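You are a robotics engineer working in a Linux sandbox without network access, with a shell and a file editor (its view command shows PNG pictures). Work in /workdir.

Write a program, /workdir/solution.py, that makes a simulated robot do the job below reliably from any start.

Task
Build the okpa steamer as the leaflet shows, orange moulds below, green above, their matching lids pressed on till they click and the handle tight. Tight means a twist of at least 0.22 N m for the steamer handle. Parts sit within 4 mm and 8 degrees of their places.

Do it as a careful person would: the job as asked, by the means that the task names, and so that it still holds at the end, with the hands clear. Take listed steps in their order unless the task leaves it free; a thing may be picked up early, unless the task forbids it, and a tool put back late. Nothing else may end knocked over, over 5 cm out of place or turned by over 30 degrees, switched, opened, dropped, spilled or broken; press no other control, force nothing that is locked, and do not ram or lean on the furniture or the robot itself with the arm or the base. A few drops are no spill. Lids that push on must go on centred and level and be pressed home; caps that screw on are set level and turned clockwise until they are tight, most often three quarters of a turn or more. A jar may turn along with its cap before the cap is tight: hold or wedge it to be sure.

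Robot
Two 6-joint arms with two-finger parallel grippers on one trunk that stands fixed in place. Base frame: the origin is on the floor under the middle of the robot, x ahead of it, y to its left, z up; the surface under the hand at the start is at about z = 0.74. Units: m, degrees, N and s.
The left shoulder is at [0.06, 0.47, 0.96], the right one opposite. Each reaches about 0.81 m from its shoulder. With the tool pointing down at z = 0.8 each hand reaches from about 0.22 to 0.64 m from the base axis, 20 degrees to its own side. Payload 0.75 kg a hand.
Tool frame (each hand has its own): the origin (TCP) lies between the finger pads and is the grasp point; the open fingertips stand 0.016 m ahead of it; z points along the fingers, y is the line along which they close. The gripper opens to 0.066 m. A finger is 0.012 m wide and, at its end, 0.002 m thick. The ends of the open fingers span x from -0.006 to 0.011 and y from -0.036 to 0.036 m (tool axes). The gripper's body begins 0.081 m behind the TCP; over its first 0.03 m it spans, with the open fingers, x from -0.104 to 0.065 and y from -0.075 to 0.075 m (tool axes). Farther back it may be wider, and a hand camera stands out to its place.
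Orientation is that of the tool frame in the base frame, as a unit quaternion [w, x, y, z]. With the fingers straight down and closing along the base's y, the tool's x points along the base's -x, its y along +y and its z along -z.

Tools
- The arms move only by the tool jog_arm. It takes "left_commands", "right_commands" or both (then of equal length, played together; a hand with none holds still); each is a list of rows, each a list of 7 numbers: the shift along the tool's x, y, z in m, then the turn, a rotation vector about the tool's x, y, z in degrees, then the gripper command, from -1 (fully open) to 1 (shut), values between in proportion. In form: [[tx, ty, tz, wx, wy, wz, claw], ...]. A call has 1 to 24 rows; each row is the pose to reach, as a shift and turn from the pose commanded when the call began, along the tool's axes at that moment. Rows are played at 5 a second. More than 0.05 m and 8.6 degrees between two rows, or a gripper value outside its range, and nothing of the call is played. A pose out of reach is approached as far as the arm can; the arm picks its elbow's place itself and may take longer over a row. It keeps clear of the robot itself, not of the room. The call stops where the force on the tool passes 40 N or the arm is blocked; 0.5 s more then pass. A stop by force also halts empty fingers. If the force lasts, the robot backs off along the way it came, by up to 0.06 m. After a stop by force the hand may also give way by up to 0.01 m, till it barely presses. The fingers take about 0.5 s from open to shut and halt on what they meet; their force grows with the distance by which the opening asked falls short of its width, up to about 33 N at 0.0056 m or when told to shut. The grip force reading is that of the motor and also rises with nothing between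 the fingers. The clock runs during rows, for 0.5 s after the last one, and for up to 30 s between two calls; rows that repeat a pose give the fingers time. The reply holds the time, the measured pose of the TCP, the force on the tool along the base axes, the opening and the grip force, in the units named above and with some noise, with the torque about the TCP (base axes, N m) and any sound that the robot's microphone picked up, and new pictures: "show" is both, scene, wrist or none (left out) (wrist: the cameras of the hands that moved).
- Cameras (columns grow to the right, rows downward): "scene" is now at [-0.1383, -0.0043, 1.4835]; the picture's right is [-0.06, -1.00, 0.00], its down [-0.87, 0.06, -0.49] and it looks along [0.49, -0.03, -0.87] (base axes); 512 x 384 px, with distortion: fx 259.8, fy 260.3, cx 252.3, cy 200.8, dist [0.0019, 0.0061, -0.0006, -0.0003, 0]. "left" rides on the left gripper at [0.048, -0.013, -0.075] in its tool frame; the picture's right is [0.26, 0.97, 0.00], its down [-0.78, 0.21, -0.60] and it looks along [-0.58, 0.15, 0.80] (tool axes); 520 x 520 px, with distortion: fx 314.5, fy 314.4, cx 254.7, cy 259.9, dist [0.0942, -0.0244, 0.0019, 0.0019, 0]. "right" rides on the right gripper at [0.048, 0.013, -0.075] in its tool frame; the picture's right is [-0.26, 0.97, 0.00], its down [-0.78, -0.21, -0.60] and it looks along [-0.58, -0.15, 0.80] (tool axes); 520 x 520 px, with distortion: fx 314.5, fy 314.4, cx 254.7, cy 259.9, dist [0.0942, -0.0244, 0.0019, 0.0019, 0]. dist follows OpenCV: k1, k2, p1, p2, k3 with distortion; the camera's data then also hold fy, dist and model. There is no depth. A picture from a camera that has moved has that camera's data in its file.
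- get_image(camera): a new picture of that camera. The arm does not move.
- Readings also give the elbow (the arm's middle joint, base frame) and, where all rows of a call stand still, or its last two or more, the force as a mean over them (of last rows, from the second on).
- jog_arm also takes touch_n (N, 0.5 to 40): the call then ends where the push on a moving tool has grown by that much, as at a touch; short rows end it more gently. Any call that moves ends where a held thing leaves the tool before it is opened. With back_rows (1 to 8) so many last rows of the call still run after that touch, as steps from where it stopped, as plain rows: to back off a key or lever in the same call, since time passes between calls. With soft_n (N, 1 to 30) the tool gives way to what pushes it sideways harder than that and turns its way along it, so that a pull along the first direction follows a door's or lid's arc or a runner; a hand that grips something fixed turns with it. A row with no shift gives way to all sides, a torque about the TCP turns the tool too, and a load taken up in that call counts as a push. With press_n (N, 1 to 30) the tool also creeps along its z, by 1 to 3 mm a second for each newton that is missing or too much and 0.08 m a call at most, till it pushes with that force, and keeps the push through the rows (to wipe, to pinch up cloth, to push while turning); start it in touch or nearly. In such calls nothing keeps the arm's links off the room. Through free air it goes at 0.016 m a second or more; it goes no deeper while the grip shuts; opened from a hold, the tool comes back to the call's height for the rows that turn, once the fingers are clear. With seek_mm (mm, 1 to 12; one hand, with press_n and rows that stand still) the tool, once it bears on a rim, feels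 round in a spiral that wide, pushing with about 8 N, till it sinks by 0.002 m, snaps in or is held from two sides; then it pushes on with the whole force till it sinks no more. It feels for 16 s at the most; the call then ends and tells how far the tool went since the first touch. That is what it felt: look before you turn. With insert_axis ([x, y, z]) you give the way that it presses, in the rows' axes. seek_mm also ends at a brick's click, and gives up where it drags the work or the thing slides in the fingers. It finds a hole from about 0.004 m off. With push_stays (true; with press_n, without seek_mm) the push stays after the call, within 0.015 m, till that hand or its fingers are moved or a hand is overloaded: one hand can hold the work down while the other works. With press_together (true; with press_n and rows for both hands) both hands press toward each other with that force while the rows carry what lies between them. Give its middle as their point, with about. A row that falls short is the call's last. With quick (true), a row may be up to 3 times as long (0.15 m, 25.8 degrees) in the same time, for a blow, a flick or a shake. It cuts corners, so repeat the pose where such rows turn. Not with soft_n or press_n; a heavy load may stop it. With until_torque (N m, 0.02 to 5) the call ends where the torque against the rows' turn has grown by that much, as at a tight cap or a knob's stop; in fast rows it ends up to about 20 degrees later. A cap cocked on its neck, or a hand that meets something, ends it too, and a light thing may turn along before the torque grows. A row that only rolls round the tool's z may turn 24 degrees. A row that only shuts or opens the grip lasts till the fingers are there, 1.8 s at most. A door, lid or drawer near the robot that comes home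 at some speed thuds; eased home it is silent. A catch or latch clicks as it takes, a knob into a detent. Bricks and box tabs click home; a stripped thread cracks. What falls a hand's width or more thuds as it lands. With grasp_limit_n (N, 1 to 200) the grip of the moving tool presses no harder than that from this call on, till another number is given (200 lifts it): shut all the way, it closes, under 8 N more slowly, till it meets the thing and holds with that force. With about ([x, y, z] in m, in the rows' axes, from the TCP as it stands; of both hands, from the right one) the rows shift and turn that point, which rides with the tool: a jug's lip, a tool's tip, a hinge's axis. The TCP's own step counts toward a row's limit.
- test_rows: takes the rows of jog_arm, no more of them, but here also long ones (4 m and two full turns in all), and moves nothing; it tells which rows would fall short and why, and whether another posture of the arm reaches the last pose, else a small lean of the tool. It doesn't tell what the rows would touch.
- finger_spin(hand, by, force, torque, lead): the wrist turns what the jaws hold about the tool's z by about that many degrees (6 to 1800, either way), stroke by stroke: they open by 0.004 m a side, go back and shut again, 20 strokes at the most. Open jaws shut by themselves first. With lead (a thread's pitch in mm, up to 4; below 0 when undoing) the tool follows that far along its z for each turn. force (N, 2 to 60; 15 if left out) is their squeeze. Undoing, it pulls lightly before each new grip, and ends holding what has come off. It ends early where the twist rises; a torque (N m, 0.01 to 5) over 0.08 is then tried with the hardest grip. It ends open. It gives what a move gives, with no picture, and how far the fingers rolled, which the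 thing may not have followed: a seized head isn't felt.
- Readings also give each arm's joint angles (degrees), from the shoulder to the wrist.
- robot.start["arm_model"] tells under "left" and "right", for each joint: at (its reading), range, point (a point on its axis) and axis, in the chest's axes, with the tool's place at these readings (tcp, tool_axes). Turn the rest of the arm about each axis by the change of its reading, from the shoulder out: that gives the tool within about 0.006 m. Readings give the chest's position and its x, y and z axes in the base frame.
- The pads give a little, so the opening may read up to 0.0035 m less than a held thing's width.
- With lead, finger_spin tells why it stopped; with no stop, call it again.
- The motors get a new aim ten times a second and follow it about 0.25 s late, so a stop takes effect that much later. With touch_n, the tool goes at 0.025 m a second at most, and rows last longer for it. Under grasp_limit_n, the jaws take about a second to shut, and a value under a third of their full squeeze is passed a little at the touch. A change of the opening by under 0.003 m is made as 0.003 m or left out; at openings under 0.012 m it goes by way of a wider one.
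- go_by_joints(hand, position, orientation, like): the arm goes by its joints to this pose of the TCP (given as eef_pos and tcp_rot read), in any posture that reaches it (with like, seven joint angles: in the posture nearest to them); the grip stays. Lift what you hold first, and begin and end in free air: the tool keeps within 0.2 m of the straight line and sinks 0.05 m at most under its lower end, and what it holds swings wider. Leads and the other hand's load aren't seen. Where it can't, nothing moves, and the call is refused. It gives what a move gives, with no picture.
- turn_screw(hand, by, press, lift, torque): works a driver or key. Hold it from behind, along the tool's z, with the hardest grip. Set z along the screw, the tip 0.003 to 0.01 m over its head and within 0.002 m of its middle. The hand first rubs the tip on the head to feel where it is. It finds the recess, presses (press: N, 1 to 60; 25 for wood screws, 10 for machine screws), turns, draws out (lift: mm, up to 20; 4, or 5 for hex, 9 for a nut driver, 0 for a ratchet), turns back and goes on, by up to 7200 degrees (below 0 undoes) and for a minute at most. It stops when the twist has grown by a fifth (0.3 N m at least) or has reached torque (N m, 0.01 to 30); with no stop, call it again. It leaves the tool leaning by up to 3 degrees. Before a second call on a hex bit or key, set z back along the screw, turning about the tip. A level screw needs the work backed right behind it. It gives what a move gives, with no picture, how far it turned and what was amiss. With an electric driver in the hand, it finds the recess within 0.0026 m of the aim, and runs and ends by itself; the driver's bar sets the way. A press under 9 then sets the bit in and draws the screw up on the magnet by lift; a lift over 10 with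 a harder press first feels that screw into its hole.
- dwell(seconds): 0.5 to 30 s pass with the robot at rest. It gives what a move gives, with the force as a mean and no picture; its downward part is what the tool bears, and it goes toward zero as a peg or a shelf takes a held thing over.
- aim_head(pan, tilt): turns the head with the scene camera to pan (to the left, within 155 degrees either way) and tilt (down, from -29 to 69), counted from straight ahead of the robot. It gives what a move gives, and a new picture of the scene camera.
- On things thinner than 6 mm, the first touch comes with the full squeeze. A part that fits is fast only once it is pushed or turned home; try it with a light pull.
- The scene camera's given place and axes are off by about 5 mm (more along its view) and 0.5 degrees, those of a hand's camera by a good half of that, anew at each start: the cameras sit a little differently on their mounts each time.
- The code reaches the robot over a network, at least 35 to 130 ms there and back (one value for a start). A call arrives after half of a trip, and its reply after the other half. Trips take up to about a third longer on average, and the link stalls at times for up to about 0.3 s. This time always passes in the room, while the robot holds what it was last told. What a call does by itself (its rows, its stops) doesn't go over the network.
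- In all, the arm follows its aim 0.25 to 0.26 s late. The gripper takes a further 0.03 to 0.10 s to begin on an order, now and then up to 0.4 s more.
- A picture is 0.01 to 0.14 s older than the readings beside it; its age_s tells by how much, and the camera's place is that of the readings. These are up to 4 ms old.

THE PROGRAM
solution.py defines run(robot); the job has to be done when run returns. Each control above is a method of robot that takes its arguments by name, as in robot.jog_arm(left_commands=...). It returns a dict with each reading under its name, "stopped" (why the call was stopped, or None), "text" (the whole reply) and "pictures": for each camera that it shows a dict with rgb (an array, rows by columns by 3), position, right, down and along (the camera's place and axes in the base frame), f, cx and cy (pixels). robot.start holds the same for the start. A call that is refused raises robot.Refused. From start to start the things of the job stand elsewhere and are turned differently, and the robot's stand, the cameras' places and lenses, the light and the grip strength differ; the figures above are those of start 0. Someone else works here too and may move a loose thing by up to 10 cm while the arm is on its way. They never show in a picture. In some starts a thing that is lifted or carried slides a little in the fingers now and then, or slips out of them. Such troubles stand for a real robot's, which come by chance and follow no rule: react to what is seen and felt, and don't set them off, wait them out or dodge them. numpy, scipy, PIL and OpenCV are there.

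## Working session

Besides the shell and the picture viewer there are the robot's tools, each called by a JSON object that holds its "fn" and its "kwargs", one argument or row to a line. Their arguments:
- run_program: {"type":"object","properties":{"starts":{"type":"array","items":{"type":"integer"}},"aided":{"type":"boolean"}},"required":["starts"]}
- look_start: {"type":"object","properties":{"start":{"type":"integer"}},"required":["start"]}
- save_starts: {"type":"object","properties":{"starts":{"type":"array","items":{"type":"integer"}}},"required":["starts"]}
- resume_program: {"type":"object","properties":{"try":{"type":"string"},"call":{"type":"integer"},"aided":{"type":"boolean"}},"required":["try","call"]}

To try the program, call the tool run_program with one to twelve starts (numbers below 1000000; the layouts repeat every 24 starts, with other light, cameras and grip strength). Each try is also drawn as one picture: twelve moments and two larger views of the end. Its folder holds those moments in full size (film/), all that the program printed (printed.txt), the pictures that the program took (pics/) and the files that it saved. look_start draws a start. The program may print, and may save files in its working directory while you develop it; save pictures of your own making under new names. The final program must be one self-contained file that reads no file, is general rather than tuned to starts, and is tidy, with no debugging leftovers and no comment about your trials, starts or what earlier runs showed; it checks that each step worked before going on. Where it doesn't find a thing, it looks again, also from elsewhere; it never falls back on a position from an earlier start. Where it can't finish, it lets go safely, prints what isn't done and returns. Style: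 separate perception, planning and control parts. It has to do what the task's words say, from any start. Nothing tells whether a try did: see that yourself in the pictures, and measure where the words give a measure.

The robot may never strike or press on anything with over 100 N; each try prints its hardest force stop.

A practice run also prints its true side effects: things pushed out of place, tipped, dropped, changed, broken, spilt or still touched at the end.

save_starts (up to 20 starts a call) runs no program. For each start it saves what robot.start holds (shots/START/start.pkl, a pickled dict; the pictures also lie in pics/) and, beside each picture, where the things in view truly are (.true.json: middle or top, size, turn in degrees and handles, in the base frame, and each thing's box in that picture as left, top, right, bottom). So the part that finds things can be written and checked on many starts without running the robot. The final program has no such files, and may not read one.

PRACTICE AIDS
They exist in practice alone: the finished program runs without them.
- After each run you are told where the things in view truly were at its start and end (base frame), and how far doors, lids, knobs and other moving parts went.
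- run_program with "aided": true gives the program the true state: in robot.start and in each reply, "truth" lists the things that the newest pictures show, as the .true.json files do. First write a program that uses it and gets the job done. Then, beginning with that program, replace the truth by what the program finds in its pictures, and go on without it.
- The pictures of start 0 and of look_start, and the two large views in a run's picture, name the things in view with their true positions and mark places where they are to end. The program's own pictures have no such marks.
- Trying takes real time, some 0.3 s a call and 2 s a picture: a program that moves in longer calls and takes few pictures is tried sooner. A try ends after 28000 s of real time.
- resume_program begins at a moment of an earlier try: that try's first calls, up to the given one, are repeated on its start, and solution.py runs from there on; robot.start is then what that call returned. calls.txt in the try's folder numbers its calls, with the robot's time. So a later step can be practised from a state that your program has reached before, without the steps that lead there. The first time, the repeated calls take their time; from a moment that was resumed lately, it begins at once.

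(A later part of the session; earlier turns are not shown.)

View /tmp/s.png

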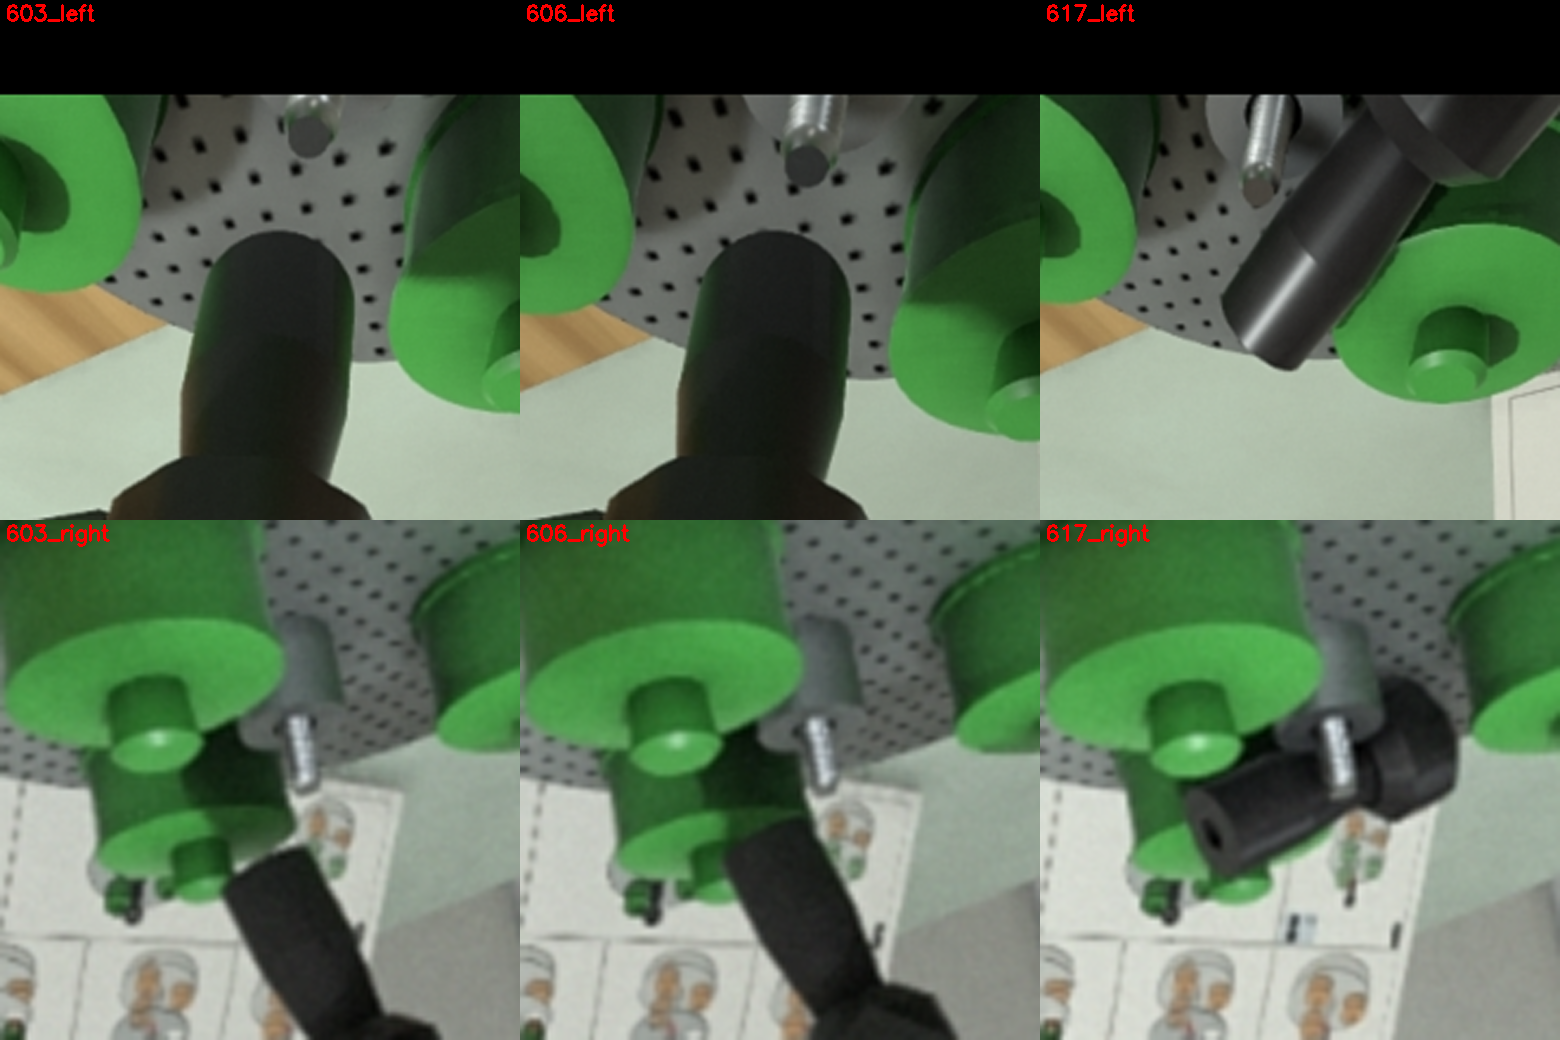

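```bash
cd /workdir; cat src/30_world.py
```

```text
def lying_poses(shape, height, slope, count):
    return [pose(rot_z(2 * np.pi * k / count), UP * height) @ pose(rot_y(np.pi / 2 - slope * DEG))
            @ pose(p=-shape.middle) for k in range(count)]


def resting_poses(shape):
    """How a shape may have been laid out about the origin of a level top."""
    if shape is HANDLE:
        return lying_poses(shape, 0.0157, 7.3, 14) + [pose()]
    return [pose(rot_z(k * 15 * DEG)) for k in range(8 if shape is TIER else 1)]


def fallen_poses(shape):
    """How it may rest there after a fall."""
    if shape is SPACER:
        return lying_poses(shape, shape.radius, 0, 14)
    if shape is MOULD:
        return lying_poses(shape, 0.028, 0, 10) + [pose(rot_y(np.pi), UP * shape.height)]
    return lying_poses(shape, 0.015, -55, 8) if shape is LID else []


def odd_poses(shape):
    """How else it may rest: propped on the edge of a board, or lying between the angles given above."""
    about = pose(p=shape.middle)
    propped = [about @ pose(rot(rot_z(k * 45 * DEG)[0] * 20 * DEG)) @ inverse(about) for k in range(8)]
    lying = [rest for rest in resting_poses(shape) + fallen_poses(shape) if abs(rest[2, 2]) < 0.5]
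    return propped * (shape in (MOULD, LID)) + [pose(rot_z(turn * DEG)) @ rest for rest in lying for turn in (-9, 9)]


def dropped(shape, T):
    """How a part that is let go on its edge comes to rest."""
    if tilt_of(T) > 45 * DEG:
        return T
    return pose(rot_between(T[:3, 2], UP) @ T[:3, :3], np.r_[T[:2, 3], lowest(shape, T)])


def scan(view, camera, kind, rests, others=(), level=TABLE + BOARD / 2):
    """All the places at a level where this kind of part seems to rest: (score, pose), best first."""
    shape, tint, _ = KINDS[kind]
    back, spacing, found = inverse(camera), 0.07, []
    faint = 0.12 + np.median(view.tints[tint]) if tint else 0
    tinted = (view.free > 0) & (view.tints[tint] > faint if tint else True)
    for x in np.arange(0.28, 0.8, spacing):
        for y in np.arange(-0.70, 0.71, spacing):
            middle, sides = carry(back, np.array([x, y, level + 0.015])), 0.58 * spacing * back[:3, :2].T
            if middle[2] < 0.05 or not 0.15 < norm(middle) < (0.52 if shape is SPACER else np.inf):
                continue
            reach = (view.project(middle + sides) - view.project(middle - sides)) / 2
            first, last = np.maximum(view.project(middle) + np.outer((-1, 1), np.abs(reach).sum(axis=0)), 0).astype(int)
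            if not tinted[first[1]:last[1], first[0]:last[0]].any():
                continue
            tries = [(*view.slide(shape, tint, back @ pose(p=(x, y, level)) @ rest, reach), rest) for rest in rests]
            score, T, rest = max(tries, key=lambda t: t[0])
            sight = carry(camera @ T, shape.middle) - camera[:3, 3]
            offset = carry(rest, shape.middle)
            place = camera[:3, 3] + sight * (level + offset[2] - camera[2, 3]) / sight[2] - offset
            if score > 0.12 and NEAREST_PART < place[0] + offset[0] < 0.8:
                found.append((score, pose(p=place) @ rest))
    best, rated = [], []
    for _, T in sorted(found, key=lambda f: -f[0]):
        if len(best) < 10 and all(gap(shape, T, shape, other) > shape.radius for other in best):
            best.append(T)
    for T in best:
        score, slid = view.slide(shape, tint, back @ T, 4 * np.eye(2))
        fit = view.fit(shape, tint, slid, turned(resting_doubt(shape, T), back[:3, :3]), (4, 3, 2, 2), others)
        if fit and fit.share > 0.6:
            rated.append(((score + fit.quality) / 2, camera @ fit.T))
    return sorted(rated, key=lambda f: -f[0])


def gap(shape, T, other, place):
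    """The level distance between the middles of two parts."""
    return norm((carry(T, shape.middle) - carry(place, other.middle))[:2])


def resting_doubt(shape, T):
    """How sure the pose of a part is that has only just been spotted on the table."""
    if shape is FOOT:
        return spread((0.012, 0.012, 0.002), (0.15 * DEG, 0.15 * DEG, 1 * DEG))
    if shape is TIER:
        return spread((0.012, 0.012, 0.003), (1.5 * DEG, 1.5 * DEG, 6 * DEG))
    if shape in (SPACER, HANDLE) and tilt_of(T) < 45 * DEG:
        return spread((0.012, 0.012, 0.005), 2 * DEG)
    return spread((0.012, 0.012, 0.005), 11 * DEG)


class Part:
    """A part of the steamer.  Its local pose is in the base frame, or in the tool's frame while it is held."""

    def __init__(self, kind, index):
        self.kind, self.index = kind, index
        self.shape, self.tint, _ = KINDS[kind]
        self.local = self.holder = self.bearer = self.lid = None
        self.confirmed = self.built = False

    @property
    def known(self):
        return self.local is not None

    @property
    def T(self):
        return self.holder.now @ self.local if self.holder else self.local

    @property
    def middle(self):
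        return carry(self.T, self.shape.middle)

    def could_move(self, change):
        """A held part may turn about the pads, but it hardly shifts between them."""
        return not self.holder or norm((lever(carry(self.holder.now, PAD) - self.T[:3, 3]) @ change)[:3]) < 0.008


class Mounting:
    """How an arm differs from its readings: joint offsets, the seat of its base, the seat of its camera."""

    def __init__(self, side, index):
        self.side, self.index = side, index
        self.offsets, self.base, self.camera = np.zeros(6), pose(p=SHOULDER[side]), CAMERA_MOUNT[side]
        self.frame = pose()
        self.q, self.width = np.zeros(6), FULL_OPENING

    def read(self, reply):
        self.q, self.width = read_joints(self.side, reply), reply[self.side + "_grip_width"]

    @property
    def now(self):
        return self.tool(self.q)

    def correct(self, change):
        self.offsets = self.offsets + change[:6]
        self.base = nudge(self.base, change[6:9], change[9:12])
        self.camera = nudge(self.camera, change[12:15], change[15:])
        self.frame = self.base @ pose(p=-SHOULDER[self.side])

    def tool(self, q):
        return self.frame @ forward(self.side, q + self.offsets)[0]

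    def joints(self, T):
        """The readings at which the tool truly is at T; None where the arm cannot go."""
        q = backward(self.side, inverse(self.frame) @ T)
        if q is not None:
            q = q - self.offsets
            if np.all(q > JOINT_LOW) and np.all(q < JOINT_HIGH):
                return q
        return None

    def sensitivity(self, q, point):
        """How a point that rides with the camera moves with each of the eighteen errors."""
        tool = self.tool(q)
        eye = (tool @ self.camera)[:3, 3]
        return np.hstack([jacobian(self.side, q + self.offsets, point), lever(point - self.base[:3, 3]),
                          lever(point - eye) @ np.kron(np.eye(2), tool[:3, :3])])


class World:
    """The poses of the parts and the errors of both arms, kept together in one Kalman filter."""

    FIRST_DOUBT = np.r_[np.array([1.2, 0.7, 0.7, 2.5, 2.5, 2.5]) * DEG, [3 * MM] * 3, [0.4 * DEG] * 3,
                        [0.4 * MM] * 3, [0.15 * DEG] * 3]
    GRIP_DOUBT = spread(np.array([2.5, 0.7, 2.5]) * MM, np.array([1.5, 5, 1.5]) * DEG)
    GOOD_FIT = 0.55

    def __init__(self):
        self.mountings = {side: Mounting(side, np.arange(18) + 18 * k) for k, side in enumerate(SIDES)}
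        kinds = [kind for kind, (_, _, count) in KINDS.items() for _ in range(count)]
        self.parts = [Part(kind, np.arange(6) + 36 + 6 * k) for k, kind in enumerate(kinds)]
        self.foot = self.parts[0]
        self.P = np.diag(np.r_[self.FIRST_DOUBT, self.FIRST_DOUBT, np.ones(6 * len(kinds))] ** 2)

    def read(self, reply):
        for mounting in self.mountings.values():
            mounting.read(reply)

    def known(self):
        return [part for part in self.parts if part.known]

    def lying_about(self):
        return [part for part in self.known() if not part.holder]

    def built(self):
        return [part for part in self.parts if part.built]

    def loose(self):
        return [part for part in self.lying_about() if not part.built]

    def foreseen(self, part):
        """The world as it will be at this part's turn: the steamer grown, and the earlier parts gone."""
        later, steamer, order = copy.copy(self), copy.copy(self.foot), list(KINDS).index
        steamer.shape = FULL_STEAMER if order(part.kind) > order("spacer") else HALF_STEAMER
        later.parts = [steamer] + [other for other in self.parts if other.built or other.shape is TIER
                                   or order(other.kind) >= order(part.kind)]
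        return later

    def with_tier_at(self, point):
        """The world with room kept free for a tier."""
        other, tier = copy.copy(self), Part("tier", None)
        other.parts, tier.local = self.parts + [tier], pose(p=point)
        return other

    def moulds_in(self, tier):
        return [part for part in self.built() if part.shape is MOULD and part.bearer is tier]

    def twist(self, parts):
        """How far round the post these parts stand from the orange moulds, on average."""
        def phase(some):
            x, y, _ = np.array([part.middle - self.foot.middle for part in some]).T
            return np.exp(3j * np.arctan2(y, x)).sum()

        return np.angle(phase(parts) / phase([part for part in self.built() if part.tint == "orange"])) / 3

    def missing(self, kind):
        return [part for part in self.parts if part.kind == kind and not part.known]

    def put(self, part, local, doubt):
        """Start a part's estimate afresh."""
        part.local = local
        self.P[part.index, :] = self.P[:, part.index] = 0
        self.P[np.ix_(part.index, part.index)] = doubt

    def forget(self, part):
        part.local, part.holder, part.confirmed, part.built = None, None, False, False

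    def loosen(self, parts, doubt):
        """Allow for a movement of these parts as one body, about the origin of the first."""
        G = np.zeros((len(self.P), 6))
        for part in parts:
            G[part.index] = lever(part.local[:3, 3] - parts[0].local[:3, 3])
        self.P += G @ doubt @ G.T

    def unsettle(self, spun=None, spin=7 * DEG):
        """Allow for what a touch does to the steamer: it shifts, its tiers rock and its moulds slide.

        A tier whose lid has just been let go may also spin round the post.
        """
        leeway = {FOOT: spread(np.array([1, 1, 0]) * MM, np.array([0, 0, 1]) * DEG),
                  TIER: spread(0.15 * MM, np.array([0.7, 0.7, 1.2]) * DEG), MOULD: spread(0.5 * MM, 0.4 * DEG)}
        for part in self.built():
            if part.shape in leeway:
                self.loosen(self.with_load(part), leeway[part.shape] + spread(0, UP * spin * (part is spun)))

    def with_load(self, part):
        return [part] + [above for other in self.built() if other.bearer is part for above in self.with_load(other)]

    def build_in(self, part, bearer, T, play):
        """A part has gone into its seat at T, which ties it to its bearer."""
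        H = self.dependence(part) - lever(T[:3, 3] - bearer.T[:3, 3]) @ self.dependence(bearer)
        noise = spread(np.array([play, play, MM]), np.array([1.5, 1.5, 60]) * DEG)
        self.update(part, H, difference(spun_like(part.shape, T, part.T), part.T), noise)
        part.built, part.bearer = True, bearer
        if part.shape is LID:
            bearer.lid = part
        if part.lid:
            self.forget(part.lid)
            self.put(part.lid, raised(part.T, MOULD.height - PLUG), spread(3 * MM, 3 * DEG))
            part.lid.confirmed = True
            self.build_in(part.lid, part, part.lid.T, play)

    def take(self, part, mounting, height):
        """The jaws have shut on a part at this height on its axis, and have centred it between them.

        They also set it straight, but a part that was far askew may have followed only part of the way.
        """
        grip = inverse(mounting.now) @ part.T
        held = carry(grip, UP * height) * [1, 0, 1]
        askew = np.sign(grip[1, 2]) * max(abs(grip[1, 2]) - 4 * DEG, 0) / 2
        R = rot_between(grip[:3, 2], unit(unit(grip[:3, 2] * [1, 0, 1]) + [0, askew, 0])) @ grip[:3, :3]
        turns = np.array([np.r_[0, 0, 0, R[:, 2]] * 3 * DEG, np.r_[0, 0, 0, np.cross(R[:, 2], [0, askew, 0])]])
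        G = lever(-R[:, 2] * height)
        self.put(part, pose(R, held - R[:, 2] * height), G @ (self.GRIP_DOUBT + turns.T @ turns) @ G.T)
        part.holder = mounting

    def let_go(self, part):
        F = np.eye(len(self.P))
        F[part.index] = self.dependence(part)
        self.P = F @ self.P @ F.T
        part.local, part.holder = part.T, None

    def dependence(self, part):
        """How a part's pose in the base frame moves with the filter's state."""
        H = np.zeros((6, len(self.P)))
        H[:, part.index] = np.eye(6)
        if part.holder:
            H[:, part.index] = np.kron(np.eye(2), part.holder.now[:3, :3])
            H[:, part.holder.index[:12]] = part.holder.sensitivity(part.holder.q, part.T[:3, 3])[:, :12]
        return H

    def update(self, part, H, miss, noise):
        """Take in a measurement.  A part that is only a guess so far changes nothing but itself."""
        gain = np.linalg.solve(H @ self.P @ H.T + noise, H @ self.P).T
        if not part.confirmed:
            gain *= np.isin(np.arange(len(gain)), part.index)[:, None]
        change, kept = gain @ miss, np.eye(len(gain)) - gain @ H
        self.P = kept @ self.P @ kept.T + gain @ noise @ gain.T
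        for mounting in self.mountings.values():
            mounting.correct(change[mounting.index])
        for other in self.known():
            other.local = nudge(other.local, *change[other.index].reshape(2, 3))

    def in_the_way(self, camera, part=None):
        back = inverse(camera)
        return [(other.shape, back @ other.T, bool(part and part.tint and part.tint == other.tint))
                for other in self.known() if other is not part]

    def observe(self, shot, parts):
        """Fit these parts in a hand camera's picture.  Tells of each that should show how well it did, or 0."""
        index = shot.mounting.index
        self.P[index, index] += (0.015 * self.FIRST_DOUBT) ** 2
        shown = {part: self.observe_part(shot, part) for part in parts}
        return {part: seen for part, seen in shown.items() if seen is not None}

    def observe_part(self, shot, part):
        """Only a clear fit from close by may show a loose part far from where it is expected."""
        camera, shape = shot.camera, part.shape
        expected = inverse(camera) @ part.T
        middle = carry(expected, shape.middle)
        if norm(middle) > 0.55 or np.abs(middle[:2]).max() > 0.85 * middle[2] + shape.size:
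            return None
        others = self.in_the_way(camera, part)
        *_, outward, share = shot.outline(shape, expected, others)
        if share < (0.2 if part.confirmed else 0.45) or len(outward) < 15:
            return None
        H = self.dependence(part)
        H[:, shot.mounting.index] -= shot.mounting.sensitivity(shot.q, part.T[:3, 3])
        doubt = H @ self.P @ H.T
        may_jump = part.confirmed and not part.built and norm(middle) < 0.26 and share > 0.4
        options = [(0, None, None, 0, 0)]
        for more in (0, resting_doubt(shape, part.T) + spread(0, 4 * DEG))[:1 + may_jump]:
            if max(option[0] for option in options) < 0.72:
                for fit in shot.locate(shape, part.tint, expected, turned(doubt + more, camera[:3, :3].T), others):
                    miss, noise = fit.measurement(shape, camera, part.T)
                    noise += spread(0, UP * (len(self.moulds_in(part)) == len(TIER.holes)))  # its holes are covered
                    surprise = miss @ np.linalg.solve(doubt + noise, miss)
                    needed = self.GOOD_FIT + (surprise > 30) * (0.1 if may_jump and part.could_move(miss) else 1)
                    note('cand',part.kind,fit.quality,fit.share,share,miss,surprise)
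                    if fit.quality > needed and fit.share > 0.6 * share:
                        merit = fit.quality * min(fit.share / share, 1) ** 0.2 - 0.003 * min(surprise, 30)
                        options.append((merit, miss, noise, surprise, fit.quality))
        _, miss, noise, surprise, quality = max(options, key=lambda option: option[0])
        if miss is None:
            return 0 if share > 0.5 else None
        note('fit',shot.mounting.side,part.index[0],part.kind,bool(part.holder),quality,share,miss,surprise)
        if surprise > 30:
            self.loosen([part], spread(2 * norm(miss[:3]), 2 * norm(miss[3:])))
        self.update(part, H, miss, noise)
        return quality

    def is_gone(self, mould, shots):
        """Whether pictures of the steamer lack a mould: its outline and its lid's, or else its colour."""
        fits = [shot.shown[part] for shot in shots for part in (mould, mould.lid) if part in shot.shown]
        tinted = [point for shot in shots for point in shot.tinted(
            MOULD, mould.tint, inverse(shot.camera) @ mould.T, self.in_the_way(shot.camera, mould))]
        say('inspect',mould.kind,np.round(fits,2).tolist(),len(tinted),sum(tinted))
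        return (len(fits) > 1 and np.mean(fits) < 0.3) or (len(tinted) > 15 and np.mean(tinted) < 0.65)

    def is_free(self, shape, T):
        return all(gap(shape, T, other.shape, other.T) > 0.75 * (shape.radius + other.shape.radius)
                   for other in self.lying_about())

    def spot(self, picture):
        """Search the scene camera's picture for missing large parts.  For the handle it only gives leads."""
        view, camera, leads = View(picture), stated_camera(picture), []
        for kind in filter(self.missing, ("foot", "tier", "handle")):
            shape = KINDS[kind][0]
            for score, T in scan(view, camera, kind, resting_poses(shape)):
                if score > 0.55 and self.missing(kind) and self.is_free(shape, T):
                    if shape is HANDLE:
                        leads.append((kind, carry(T, shape.middle)))
                    else:
                        part = self.missing(kind)[0]
                        self.put(part, T, resting_doubt(shape, T))
                        part.confirmed = True
        return leads

    def finds(self, shots, kind, rests):
        """Where a kind of part seems to be: clear finds at once, and the doubtful ones last, best first."""
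        doubtful = []
        for shot in shots if rests else ():
            for score, T in scan(shot, shot.camera, kind, rests, self.in_the_way(shot.camera)):
                if score > 0.65:
                    yield T, shot
                elif score > 0.45:
                    doubtful.append((score, T, shot))
        yield from (find[1:] for find in sorted(doubtful, key=lambda find: -find[0]))

    def search(self, shots, kinds):
        """Search pictures of the hands' cameras for missing parts, in their likeliest poses first.

        Gives the finds that were not borne out but deserve a closer look, best first: (kind, point).
        """
        doubtful, leads = [], []
        for poses, kind in itertools.product((resting_poses, odd_poses, fallen_poses), kinds):
            shape, tried = KINDS[kind][0], []
            for T, shot in self.finds(shots, kind, poses(shape)) if self.missing(kind) else ():
                if self.is_free(shape, T) and sum(gap(shape, T, shape, other) < 0.015 for other in tried) < 2:
                    tried.append(T)
                    support = self.try_out(self.missing(kind)[0], T, sorted(shots, key=lambda other: other is not shot))
                    if not self.missing(kind):
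                        break
                    doubtful.append((support, kind, T))
        for support, kind, T in sorted(doubtful, key=lambda find: -find[0]):
            shape = KINDS[kind][0]
            point = carry(T, shape.middle)
            apart = all(norm(point - other) > 0.05 for _, other in leads)
            if support and apart and self.missing(kind) and self.is_free(shape, T):
                leads.append((kind, point))
        return leads

    def try_out(self, part, T, shots):
        """Take a find for true if the pictures agree on it, and it stays at its height.  Gives its best fit."""
        level, margin = lowest(part.shape, T), 0.15 if part.tint in ("orange", "green") else 0.42
        for _ in range(2):
            self.put(part, T, resting_doubt(part.shape, T))
            votes, good = {}, []
            for shot in shots:
                if len(votes) <= 2 * len(good) + 1:
                    votes.update((shot, quality) for quality in self.observe(shot, [part]).values())
                    good = list(filter(None, votes.values()))
            rests = min(level, TABLE) - 0.012 < lowest(part.shape, part.T) < max(level, TABLE + BOARD) + 0.01
            agreed = len(good) >= 0.6 * len(votes) and sum(good) > self.GOOD_FIT * len(good) + margin
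            note('try',part.kind,part.T,list(votes.values()),rests)
            part.confirmed = agreed and rests and part.middle[0] > NEAREST_PART
            if part.confirmed or not good:
                break
            T, shots = part.T, sorted(shots, key=lambda shot: -votes.get(shot, 0))
        if not part.confirmed:
            self.forget(part)
        return max(good, default=0)

    def follow_steamer(self, shots):
        """Search pictures for the steamer's top tier, or its bare foot, and move all its parts along."""
        steamer = self.built()
        top = max((part for part in steamer if part.shape in (FOOT, TIER)), key=lambda part: part.T[2, 3])
        for shot in shots:
            for _, T in scan(shot, shot.camera, top.kind, resting_poses(top.shape), level=top.T[2, 3]):
                if gap(top.shape, T, top.shape, top.T) < 0.16:
                    before = [part.local for part in steamer]
                    shift = pose(rot_z(yaw_of(spun_like(top.shape, T, top.T))), np.r_[T[:2, 3], top.T[2, 3]])
                    shift = shift @ inverse(pose(rot_z(yaw_of(top.T)), top.T[:3, 3]))
                    for part in steamer:
                        part.local = shift @ part.local
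                    self.loosen(steamer, spread((0.008, 0.008, 0), (0, 0, 4 * DEG)))
                    votes = [vote for other in shots for vote in self.observe(other, steamer).values()]
                    if np.count_nonzero(votes) >= max(2, 0.6 * len(votes)):
                        return True
                    for part, local in zip(steamer, before):
                        part.local = local
        return False


class Shot(View):
    """A picture that a hand's camera has just taken, with the hands blanked out."""

    def __init__(self, world, side, picture):
        super().__init__(picture)
        self.mounting = world.mountings[side]
        self.q, self.shown = self.mounting.q, {}
        for hand in world.mountings.values():
            for corners in finger_blocks(hand.width) if hand.side == side else hand_blocks(hand.side, hand.width):
                self.hide(carry(inverse(self.camera) @ hand.now, corners))

    @property
    def camera(self):
        return self.mounting.tool(self.q) @ self.mounting.camera


def stated_camera(picture):
    U, _, V = np.linalg.svd(np.column_stack([picture["right"], picture["down"], picture["along"]]))
    return pose(U @ V, picture["position"])


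class Tabletop(View):
    """The scene camera's picture, asked where the table is bare and flat."""

    def __init__(self, picture):
        super().__init__(picture)
        self.back = inverse(stated_camera(picture))
        gx, gy = gradients(cv2.GaussianBlur(np.log(self.rgb + 14), (0, 0), 1.0))
        self.steps = np.sqrt((gx * gx + gy * gy).sum(axis=2))

    def bare(self, point, radius):
        patch = point + surface_points(np.array([[0, 0], [radius + 0.015, 0]]), 0.004)
        return np.percentile(sample(self.steps, self.project(carry(self.back, patch))[None]), 97) < 0.04
```

```bash
cd /workdir; cat t45.py; echo ------; cat t44.py | head -40; echo -----; cat lib.py; echo ----; cat src/20_vision.py
```

```text
from picrun import *
R=PicRun('032_start292');R.w=w=pickle.load(open('/tmp/w_292b.pkl','rb'))
for p in w.parts: p.shape=KINDS[p.kind][0]
foot,lower,upper=w.parts[:3];m=w.mountings['right'];ims=[]
def look(i,parts,width={}):
    for sh in R.shots(i,width,home=False):
        r=w.observe(sh,parts);print(i,sh.mounting.side,{p.kind[:9]+str(p.index[0]//6-6):round(float(q),2) for p,q in r.items()},'| upper',np.round((upper.T[:3,3]-foot.T[:3,3])/MM,1),'tilt %.1f yaw %.1f lower %.1f'%(tilt_of(upper.T)/DEG,yaw_of(upper.T)/DEG%120,yaw_of(lower.T)/DEG%120))
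        ims.append(draw(sh,[(TIER,inverse(sh.camera)@upper.T)]))
w.loosen([upper], spread(np.array([2, 2, 1]) * MM, 2 * DEG));w.mountings['left'].q=posture('left',*HOME)
look(422,[upper],{'right':.048})
q=R.q(427,'right');T=m.tool(q);T=nudge(T,np.array([0,0,carry(upper.T,UP*.016)[2]-carry(T,PAD)[2]]));m.q=m.joints(T);print('pad off',(carry(T,PAD)-carry(upper.T,UP*.016))/MM, 'lean',np.arccos(-T[2,2])/DEG)
w.take(upper,m,.016)
look(427,[upper],{'right':.026})
for i in(435,440,443): look(i,w.built()+[upper],{'right':.026})
T=m.now;m.q=m.joints(raised(T,foot.T[2,3]+COLLAR+.075-upper.T[2,3]));w.let_go(upper);w.loosen([upper],spread(1.5*MM,2*DEG));w.unsettle()
look(453,w.built()+[upper],{'right':.066})
w.loosen([upper], spread(np.array([2, 2, 1]) * MM, 2 * DEG));m.q=posture('right',*HOME)
look(460,w.built()+[upper],{'left':.048})
for i in(462,464,466): look(i,w.built()+[upper],{'left':.048})
sheet(ims,4,'/tmp/s.png',.75)
for i,h in((460,'left'),(453,'right')):
    T=w.mountings[h].tool(R.q(i,h));G=backed(T,-.06);print(i,'implied grip point minus true',(carry(G,PAD)-carry(upper.T,UP*.016))/MM,'y axis',G[:3,1],'lean',np.arccos(-G[2,2])/DEG)
------
from picrun import *
R=PicRun('032_start292');R.w=w=pickle.load(open('/tmp/w_292.pkl','rb'))[0]
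import lib
for p in w.parts: p.shape=KINDS[p.kind][0]
R.views(66,182)
foot,lower,upper=w.parts[:3];foot.built=True
def setp(p,c,yaw,bearer):
    w.put(p,pose(rot_z(yaw*DEG),np.array(c)-p.shape.middle),spread(4*MM,2*DEG));p.confirmed=p.built=True;p.bearer=bearer
setp(lower,[.559,.066,.786],49+90,foot)
P=[[.547,.008],[.513,.106],[.616,.085]]
ms=[p for p in w.parts if p.kind=='orange mould'];ls=[p for p in w.parts if p.kind=='orange lid']
for m,l,xy in zip(ms,ls,P): setp(m,xy+[.779],0,lower);setp(l,xy+[.809],0,m);m.lid=l
w.loosen([foot],spread(3*MM,0))
for sh in R.views(381,390): print(sh.i,{p.kind[:9]+str(p.index[0]//6-6):round(float(q),2) for p,q in sh.shown.items() if p.built})
sp=[p for p in w.parts if p.kind=='spacer'][0];setp(sp,list(foot.middle[:2])+[.824],0,foot)
for sh in R.shots(419): print(419,{p.kind[:9]+str(p.index[0]//6-6):round(float(q),2) for p,q in w.observe(sh,w.built()).items()})
print('lower yaw',yaw_of(lower.T)/DEG,'upper yaw',yaw_of(upper.T)/DEG, upper.middle)
pickle.dump(w,open('/tmp/w_292b.pkl','wb'))
-----
"""dev: load src/*.py as one namespace"""
import glob,pickle,json,time,sys
for _f in sorted(glob.glob('/workdir/src/[0-9]*.py')): exec(compile(open(_f).read(),_f,'exec'))
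from dev import sheet,loadpic
def note(*a): pass
def say(*a): pass
np.set_printoptions(precision=2,suppress=True,linewidth=220)
def draw(view,items,im=None,k=1,gamma=.7,mask=True):
    if im is None:
        im=(255*np.clip(view.rgb/255.,0,1)**gamma).astype(np.uint8)
        if mask: im[view.free==0]=im[view.free==0]*[.8,.8,1]+[0,0,0]
        if mask: im[cv2.morphologyEx(view.free,cv2.MORPH_GRADIENT,np.ones((2,2)))>0]=(0,200,255)
        im=cv2.resize(im,None,fx=k,fy=k,interpolation=cv2.INTER_CUBIC)
    for shape,T,*col in items:
        X,u,n,o,_=view.outline(shape,T,(),4/k+1)
        for v in (u+.5)*k-.5: cv2.circle(im,(int(v[0]*16),int(v[1]*16)),14,col[0] if col else (255,0,255),-1,cv2.LINE_AA,4)
    return im
KN={'steamer foot':'foot','steamer tier':'tier','spacer tube':'spacer'}
def truth_parts(T):
    out=[]
    for t in T:
        k=KN.get(t['name'],t['name'])
        if k in KINDS: out.append((k,pose(rot_z((t['yaw']+90)*DEG),np.array(t['centre'])-KINDS[k][0].middle),t['tilt']))
    return out
def given_camera(p):
    U,_,V=np.linalg.svd(np.c_[p['right'],p['down'],p['along']]);return pose(U@V,p['position'])
import os
def loadrun(d):
    d=glob.glob(f'/workdir/runs/{d}*')[0] if not os.path.isdir(d) else d
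    log,notes=pickle.load(open(d+'/log.pkl','rb'))
    files={c:sorted(glob.glob(f'{d}/pics/*_{c}.png'),key=lambda f:int(os.path.basename(f).split('_')[0])) for c in('left','right','scene')}
    for name,kw,r in log:
        if isinstance(r,dict):
            for c,p in (r.get('pictures') or {}).items():
                p['file']=files[c].pop(0) if files[c] else None
    if any(files.values()): print('loadrun: left over',{c:len(f) for c,f in files.items()})
    return log,notes
def full(r):
    for p in (r.get('pictures') or {}).values():
        if 'rgb' not in p: p['rgb']=cv2.imread(p['file'])[:,:,::-1].copy()
    return r
class Fake:
    """kinematic stand-in: old pictures, perfect joints"""
    class Refused(Exception): pass
    def __init__(s,start,scene):
        s.start=start;s.scene=scene;s.T={h:forward(h,read_joints(h,start))[0] for h in SIDES};s.n=0;s.q={h:read_joints(h,start) for h in SIDES}
    def play(s,h,T):
        c=backward(h,T);sag,band=Servo(h).slack(s.q[h]);s.q[h]=np.clip(s.q[h],c+sag-band,c+sag+band)
    def rep(s,pics={}):
        r=dict(s.start);r['pictures']=pics
        for h in SIDES:
            s.play(h,s.T[h]);q=s.q[h];T=forward(h,q)[0];x,y,z,w=Rotation.from_matrix(T[:3,:3]).as_quat()
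            r[h+'_eef_pos']=T[:3,3];r[h+'_tcp_rot']=[w,x,y,z];q=q/DEG*([-1,1,1,-1,1,-1] if h=='left' else 1);r[h+'_joint angles']=np.insert(q,2,0)
        return r
    def go_by_joints(s,hand,position,orientation,like=None):
        w,x,y,z=orientation;s.T[hand]=pose(Rotation.from_quat([x,y,z,w]).as_matrix(),position);return s.rep()
    def aim_head(s,**k): return s.rep({'scene':s.scene})
    def jog_arm(s,show='none',**k):
        for h in SIDES:
            if h+'_commands' in k:
                for r in np.array(k[h+'_commands']): s.play(h,s.T[h]@pose(rot(r[3:6]*DEG),r[:3]))
                r=np.array(k[h+'_commands'][-1]);s.T[h]=s.T[h]@pose(rot(r[3:6]*DEG),r[:3]);s.n+=len(k[h+'_commands'])
        return s.rep(s.start['pictures'] if show!='none' else {})
def all_truth(log):
    for name,kw,r in log:
        if isinstance(r,dict) and r.get('truth') and name=='aim_head': return truth_parts(r['truth'])
def commands(log):
    """per call: commanded pose of each arm (dead reckoning)"""
    C={s:None for s in SIDES};out=[]
    for n,k,r in log:
        if isinstance(r,dict):
            if n=='go_by_joints':
                w,x,y,z=k['orientation'];C[k['hand']]=pose(Rotation.from_quat([x,y,z,w]).as_matrix(),k['position'])
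            if n=='jog_arm':
                for s in SIDES:
                    if s+'_commands' in k and C[s] is not None:
                        row=np.array(k[s+'_commands'][-1]);C[s]=C[s]@pose(rot(row[3:6]*DEG),row[:3])
                        if r['stopped']: C[s]=None
        out.append(dict(C))
    return out
def world_at(log,notes,i):
    """world as noted after the look at call i, and that look's shots"""
    n=[n for n in notes if n[0]<=i and n[1]=='look'][-1];w=World()
    for p in w.parts:
        if p.index[0] in n[2]: w.put(p,n[2][p.index[0]][1],spread(.0015,2*DEG));p.confirmed=True
    for s,m in w.mountings.items(): m.offsets,m.base,m.camera,m.frame=n[3][s]
    w.P[:36,:36]*=.002
    r=full(log[i][2]);w.read(r)
    return w,[Shot(w,s,p) for s,p in r['pictures'].items() if s!='scene'],[p for p in w.parts if p.index[0] in n[4]]
def show(run,idx,out='tmp/a.png',cols=4,scale=1,every=False):
    log,notes=loadrun(run);ims=[]
    for i in idx:
        w,shots,parts=world_at(log,notes,i)
        for sh in shots:
            im=draw(sh,[],mask=True)
            for p in (w.known() if every else parts):
                T=inverse(sh.camera)@p.T
                if T[2,3]<.01: continue
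                X,u,n,o,_=sh.outline(p.shape,T,w.in_the_way(sh.camera,p),6)
                for v in u: cv2.circle(im,(int(v[0]*16),int(v[1]*16)),14,(255,0,255),-1,cv2.LINE_AA,4)
            cv2.putText(im,'%d %s'%(i,sh.mounting.side),(4,20),0,.7,(255,0,0),2);ims.append(im)
    sheet(ims,min(cols,len(ims)),out,scale)
def state_at(log,notes,i):
    """full world as after the last look at or before call i"""
    n=[n for n in notes if n[0]<=i and n[1]=='state'][-1];st=n[2];w=World();w.P=st['P'].astype(float)+np.eye(len(w.P))*1e-11
    for p,(T,s,c,b),be in zip(w.parts,st['parts'],st['bearers']): p.local,p.holder,p.confirmed,p.built,p.bearer=T,s and w.mountings[s],c,b,None if be is None else w.parts[be]
    for s,m in w.mountings.items(): m.offsets,m.base,m.camera,m.frame=st['mounts'][s]
    for p in w.built():
        if p.shape is LID: p.bearer.lid=p
    w.read(log[n[0]][2]);return w
----

# ======================================================================================================
# Perception
# ======================================================================================================

def sample(image, u):
    u = u.astype(np.float32)
    return cv2.remap(image, u[..., 0], u[..., 1], cv2.INTER_LINEAR, borderMode=cv2.BORDER_REPLICATE)


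def gradients(image):
    return cv2.Sobel(image, -1, 1, 0, scale=1 / 8), cv2.Sobel(image, -1, 0, 1, scale=1 / 8)


class View:
    """One picture with its lens.  It finds and fits shapes; poses are in the camera's frame."""

    def __init__(self, picture):
        self.pixels = picture["rgb"]
        self.focal = np.array([picture["f"], picture.get("fy", picture["f"])])
        self.centre = np.array([picture["cx"], picture["cy"]])
        self.lens = picture.get("dist", np.zeros(5))
        self.free = np.zeros(self.pixels.shape[:2], np.uint8)
        self.free[3:-3, 3:-3] = 1

    @property
    @lru_cache(maxsize=2)
    def rgb(self):
        return cv2.GaussianBlur(self.pixels.astype(np.float32), (0, 0), 0.6)

    @property
    @lru_cache(maxsize=2)
    def blown(self):
        return cv2.erode((self.rgb.min(axis=2) > 246).astype(np.float32), np.ones((3, 3)))

    @property
    @lru_cache(maxsize=2)
    def tints(self):
        red, green, blue = cv2.split(np.log(self.rgb + 14))
        return {"orange": np.maximum(red - 0.6 * green - 0.4 * blue, 0),
                "green": np.maximum(green - np.maximum(red, blue), 0), "dark": -0.5 * np.maximum(red, green)}

    def project(self, P):
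        k1, k2, p1, p2, k3 = self.lens
        x, y = np.clip(P[..., :2] / np.maximum(P[..., 2:], 1e-4), -1.5, 1.5).T
        r = np.minimum(x * x + y * y, 2.0)
        gain = 1 + r * (k1 + r * (k2 + r * k3))
        bent = [x * gain + 2 * p1 * x * y + p2 * (r + 2 * x * x), y * gain + p1 * (r + 2 * y * y) + 2 * p2 * x * y]
        return np.array(bent).T * self.focal + self.centre

    def ray(self, pixel):
        flat = (pixel - self.centre) / self.focal
        for _ in range(5):
            flat = flat + (pixel - self.project(np.r_[flat, 1])) / self.focal
        return unit(np.r_[flat, 1])

    def shows(self, u):
        x, y = np.clip(np.round(u), 0, np.array(self.free.shape[::-1]) - 1).astype(int).T
        return self.free[y, x] > 0

    def hide(self, corners, margin=3):
        """Leave out what lies behind the convex body with these corners."""
        share = np.linspace(0, 1, 12)[:, None, None, None]
        P = (corners[:, None] * share + corners[None] * (1 - share)).reshape(-1, 3)
        P = P[(np.abs(P[:, :2]).max(axis=1) < 1.5 * P[:, 2])]
        if len(P):
            hull = cv2.convexHull(np.round(self.project(P)).astype(np.int32))
            cv2.fillConvexPoly(self.free, hull, 0)
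            cv2.polylines(self.free, [hull], True, 0, 2 * margin)

    def outline(self, shape, T, others=(), pixels=5.0, whole=False):
        """The shape's edge points that should show, with their pixels, normals and outward sides.

        Each of the others is a shape, its pose, and whether it has the same tint.
        """
        step = pixels * norm(carry(T, shape.middle)) / self.focal[0]
        X, tangents, outward = shape.contour(inverse(T)[:3, 3], step)
        P = carry(T, X)
        u = self.project(P)
        along = unit(self.project(P + 1e-4 * tangents @ T[:3, :3].T) - u)
        keep = (P[:, 2] > 0.02) & (self.shows(u) | whole)
        for other, place, alike in others:
            middle = carry(place, other.middle)
            near = keep & (np.linalg.norm(np.cross(unit(P), middle), axis=1) < other.size)
            if near.any():
                behind = other.depth(inverse(place)[:3, 3], unit(P[near]) @ place[:3, :3])
                keep[near] = behind > np.linalg.norm(P[near], axis=1) - 2 * MM
                outward[near] *= ~(alike & np.isfinite(behind))
        return X[keep], u[keep], (along[:, ::-1] * [-1, 1])[keep], outward[keep], keep.mean()

    @lru_cache(maxsize=4)
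    def field(self, tint, blur):
        """Per pixel: the doubled direction of its edge, and the way in which the tint falls off."""
        gx, gy = gradients(cv2.GaussianBlur(self.rgb, (0, 0), 0.5 * blur))
        doubled = np.dstack([(gx * gx - gy * gy).sum(axis=2), 2 * (gx * gy).sum(axis=2)])
        doubled /= np.linalg.norm(doubled, axis=2, keepdims=True) + 45 / blur ** 2
        falling = np.zeros_like(doubled)
        if tint:
            falling = -np.dstack(gradients(cv2.GaussianBlur(self.tints[tint], (0, 0), 0.5 * blur + 0.3)))
            falling /= np.linalg.norm(falling, axis=2, keepdims=True) + 0.05 / blur
        field = np.dstack([doubled, falling]) * self.free[..., None]
        return cv2.GaussianBlur(field.astype(np.float32), (0, 0), 0.6 * blur)

    def slide(self, shape, tint, T, reach, others=()):
        """Slide the outline over the picture, by up to each row of reach (pixels): the best score and its pose."""
        middle = carry(T, shape.middle)
        size = self.focal[0] * shape.size / norm(middle)
        blur = 1 if size < 30 else 2 if size < 70 else 3
        _, u, n, outward, _ = self.outline(shape, T, others, max(2.5, size / 9), whole=True)
        if len(u) < 8:
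            return 0.0, T
        weights = np.column_stack([n[:, 0] ** 2 - n[:, 1] ** 2, 2 * n[:, 0] * n[:, 1], n * outward[:, None]])
        if tint:
            weights[:, :2] *= 0.25
        steps = np.arange(-(90 // blur), 90 // blur + 1, dtype=np.float32) * blur
        steps = steps[np.abs(steps) <= np.abs(reach).sum(axis=0).max()]
        grid = np.stack(np.meshgrid(steps, steps), axis=-1).reshape(-1, 2)
        grid = grid[np.abs(grid @ np.linalg.pinv(reach)).T.max(axis=0) < 1.001]
        values = cv2.remap(self.field(tint, blur), u.astype(np.float32)[:, None] + grid, None, cv2.INTER_LINEAR)
        score = np.einsum("igc,ic->g", values, weights.astype(np.float32))
        score /= np.abs(outward).sum() + 0.25 * len(u) + 3 if tint else len(u) + 3
        best = score.argmax()
        centre = u.mean(axis=0)
        return score[best], pose(rot_between(self.ray(centre), self.ray(centre + grid[best]))) @ T

    def tinted(self, shape, tint, T, others):
        """For points just inside the shape's outline, whether the picture has this tint there."""
        _, u, n, outward, _ = self.outline(shape, T, others, 2)
        inside = (u - 2.5 * n * outward[:, None])[outward != 0]
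        faint = 0.08 + np.median(self.tints[tint])
        return list(sample(self.tints[tint], inside[None])[0] > faint) if len(inside) else []

    def edges(self, tint, u, n, outward, reach):
        """For each outline point, how far along its normal the likeliest edge lies, and how clear it is."""
        s = np.arange(-reach - 1.5, reach + 1.51, 0.5)
        line = u[:, None] + s[:, None] * n[:, None]
        lines = np.concatenate([line + k * (n[:, ::-1] * [-1, 1])[:, None] for k in (-1.5, 0, 1.5)])
        colour = sample(self.rgb, lines).reshape(3, len(u), -1, 3).mean(axis=0)
        change = np.linalg.norm(colour[:, 3:-1] - colour[:, 1:-3], axis=2)
        before, peak, after = change[:, :-2], change[:, 1:-1], change[:, 2:]
        clear = np.where((peak >= before) & (peak > after), np.clip((peak - 2) / 10, 0, 1), 0)
        if tint:
            level = sample(self.tints[tint], lines).reshape(3, len(u), -1).mean(axis=0)
            fall = (level[:, :-6] - level[:, 6:]) * outward[:, None]
            clear *= np.where(outward[:, None] != 0, np.clip(fall / 0.12, 0, 1), 1)
        merit = clear * np.minimum(peak, 40) ** 0.35 * np.exp(-(s[3:-3] / reach) ** 2)
        i, j = np.arange(len(u)), merit.argmax(axis=1)
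        a, b, c = before[i, j], peak[i, j], after[i, j]
        offset = s[3:-3][j] + 0.25 * (a - c) / np.minimum(a - 2 * b + c, -1e-6)
        return np.where(clear[i, j] > 0, offset, 0), clear[i, j]

    def fit(self, shape, tint, T, doubt, reaches, others=()):
        """Pull the outline onto the picture's edges, from T and within doubt (a covariance)."""
        first, prior = T, np.linalg.inv(doubt)
        size = self.focal[0] * shape.size / norm(carry(T, shape.middle))
        for reach in reaches:
            X, u, n, outward, share = self.outline(shape, T, others, np.clip(size / 12, 2, 5))
            if len(u) < 10:
                return None
            offset, clear = self.edges(tint, u, n, outward, reach)
            found = u + offset[:, None] * n
            for scale in (0.45 * reach, 0.3 * reach, 0.25 * reach):
                P = carry(T, X)
                miss = ((found - self.project(P)) * n).sum(axis=1)
                G = np.column_stack([n, -(n * P[:, :2]).sum(axis=1) / P[:, 2]]) * self.focal[0] / P[:, 2:]
                J = np.hstack([G, np.cross(P - T[:3, 3], G)])
                weight = clear / (1 + (miss / scale) ** 2) / max(scale, 0.8) ** 2
                information, pull = J.T @ (J * weight[:, None]), J.T @ (weight * miss)
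                step = np.linalg.solve(information + prior, pull + prior @ difference(first, T))
                T = nudge(T, step[:3], step[3:])
        match = np.minimum(2 * clear, 1) * np.exp(-(miss / (0.8 + size / 250)) ** 2)
        counts = 1.0 + (outward != 0) if tint else 1 - 0.7 * sample(self.blown, u[None])[0]
        covariance = np.linalg.inv(information + np.linalg.inv(spread(0.04, 30 * DEG)))
        remainder = covariance @ (pull - information @ step)
        return Fit(T, remainder, covariance, np.average(match, weights=counts), share)

    def locate(self, shape, tint, T, doubt, others=()):
        """Fits of a shape that is expected at T, from as many poses as the doubt calls for."""
        distance = norm(carry(T, shape.middle))
        shift = np.sqrt(np.linalg.eigvalsh(doubt[:3, :3])[-1])
        reach = np.eye(2) * int(np.clip(3 * shift * self.focal[0] / distance + 8, 0, 75))
        own = np.sqrt(np.diag(turned(doubt, T[:3, :3].T))[3:])
        turns = [np.zeros(3)] + [rot_z(k * 60 * DEG)[0] * tilt for tilt in (7 * DEG, 20 * DEG) for k in range(6)
                                 if own[:2].max() > 0.4 * tilt]
        if len(shape.holes):
            turns += [UP * k * 10 * DEG for k in range(-5, 7) if 0 < abs(k * 10 * DEG) < 2.5 * own[2]]
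        about = pose(p=shape.middle)
        starts = [self.slide(shape, tint, T @ about @ pose(rot(turn)) @ inverse(about), reach, others)
                  for turn in turns]
        starts = [start for _, start in sorted(starts, key=lambda s: -s[0])[:5]] + [T]
        doubt = 3 * doubt + spread(2 * MM, 2 * DEG)
        wide = np.clip(self.focal[0] * shape.size / distance / 8, 3, 9)
        fits = [self.fit(shape, tint, start, doubt, (wide, 0.7 * wide, 0.4 * wide + 1, 2.5, 2), others)
                for start in starts]
        return list(filter(None, fits + [self.fit(shape, tint, T, doubt / 3, (3, 2.5, 2), others)]))


class Fit:
    """A fitted pose, with the share of the outline that matched (quality) and the share that showed.

    T plus remainder is what the picture alone says, and covariance is how sure that is.
    """

    def __init__(self, T, remainder, covariance, quality, share):
        self.T, self.remainder, self.covariance = T, remainder, covariance
        self.quality, self.share = quality, share

    def measurement(self, shape, camera, expected):
        """The difference from the expected pose and its covariance, in the frame that camera is given in."""
        distance = norm(self.T[:3, 3])
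        sight = np.r_[self.T[:3, 3], 0, 0, 0]
        floor = spread(0.2 * MM + 0.002 * distance, 0.4 * DEG) + np.outer(sight, sight) * 0.006 ** 2
        seen = spun_like(shape, camera @ nudge(self.T, self.remainder[:3], self.remainder[3:]), expected)
        return difference(seen, expected), turned(2 * self.covariance + floor, camera[:3, :3])


def measure_mount(side, reply):
    """Where the hand's camera truly sits, from where the open fingers show in its picture."""
    view, fingers = View(reply["pictures"][side]), Fingers(reply[side + "_grip_width"])
    nominal = inverse(CAMERA_MOUNT[side])
    fits = [view.fit(fingers, "dark", nudge(nominal, np.array([x, y, 0]) * 3 * MM), spread(5 * MM, 0.15 * DEG),
                     (30, 20, 12, 6, 3, 2)) for x, y in ((0, 0), (1, 1), (1, -1), (-1, 1), (-1, -1))]
    best = max(filter(None, fits), key=lambda fit: fit.quality)
    return inverse(best.T)
```

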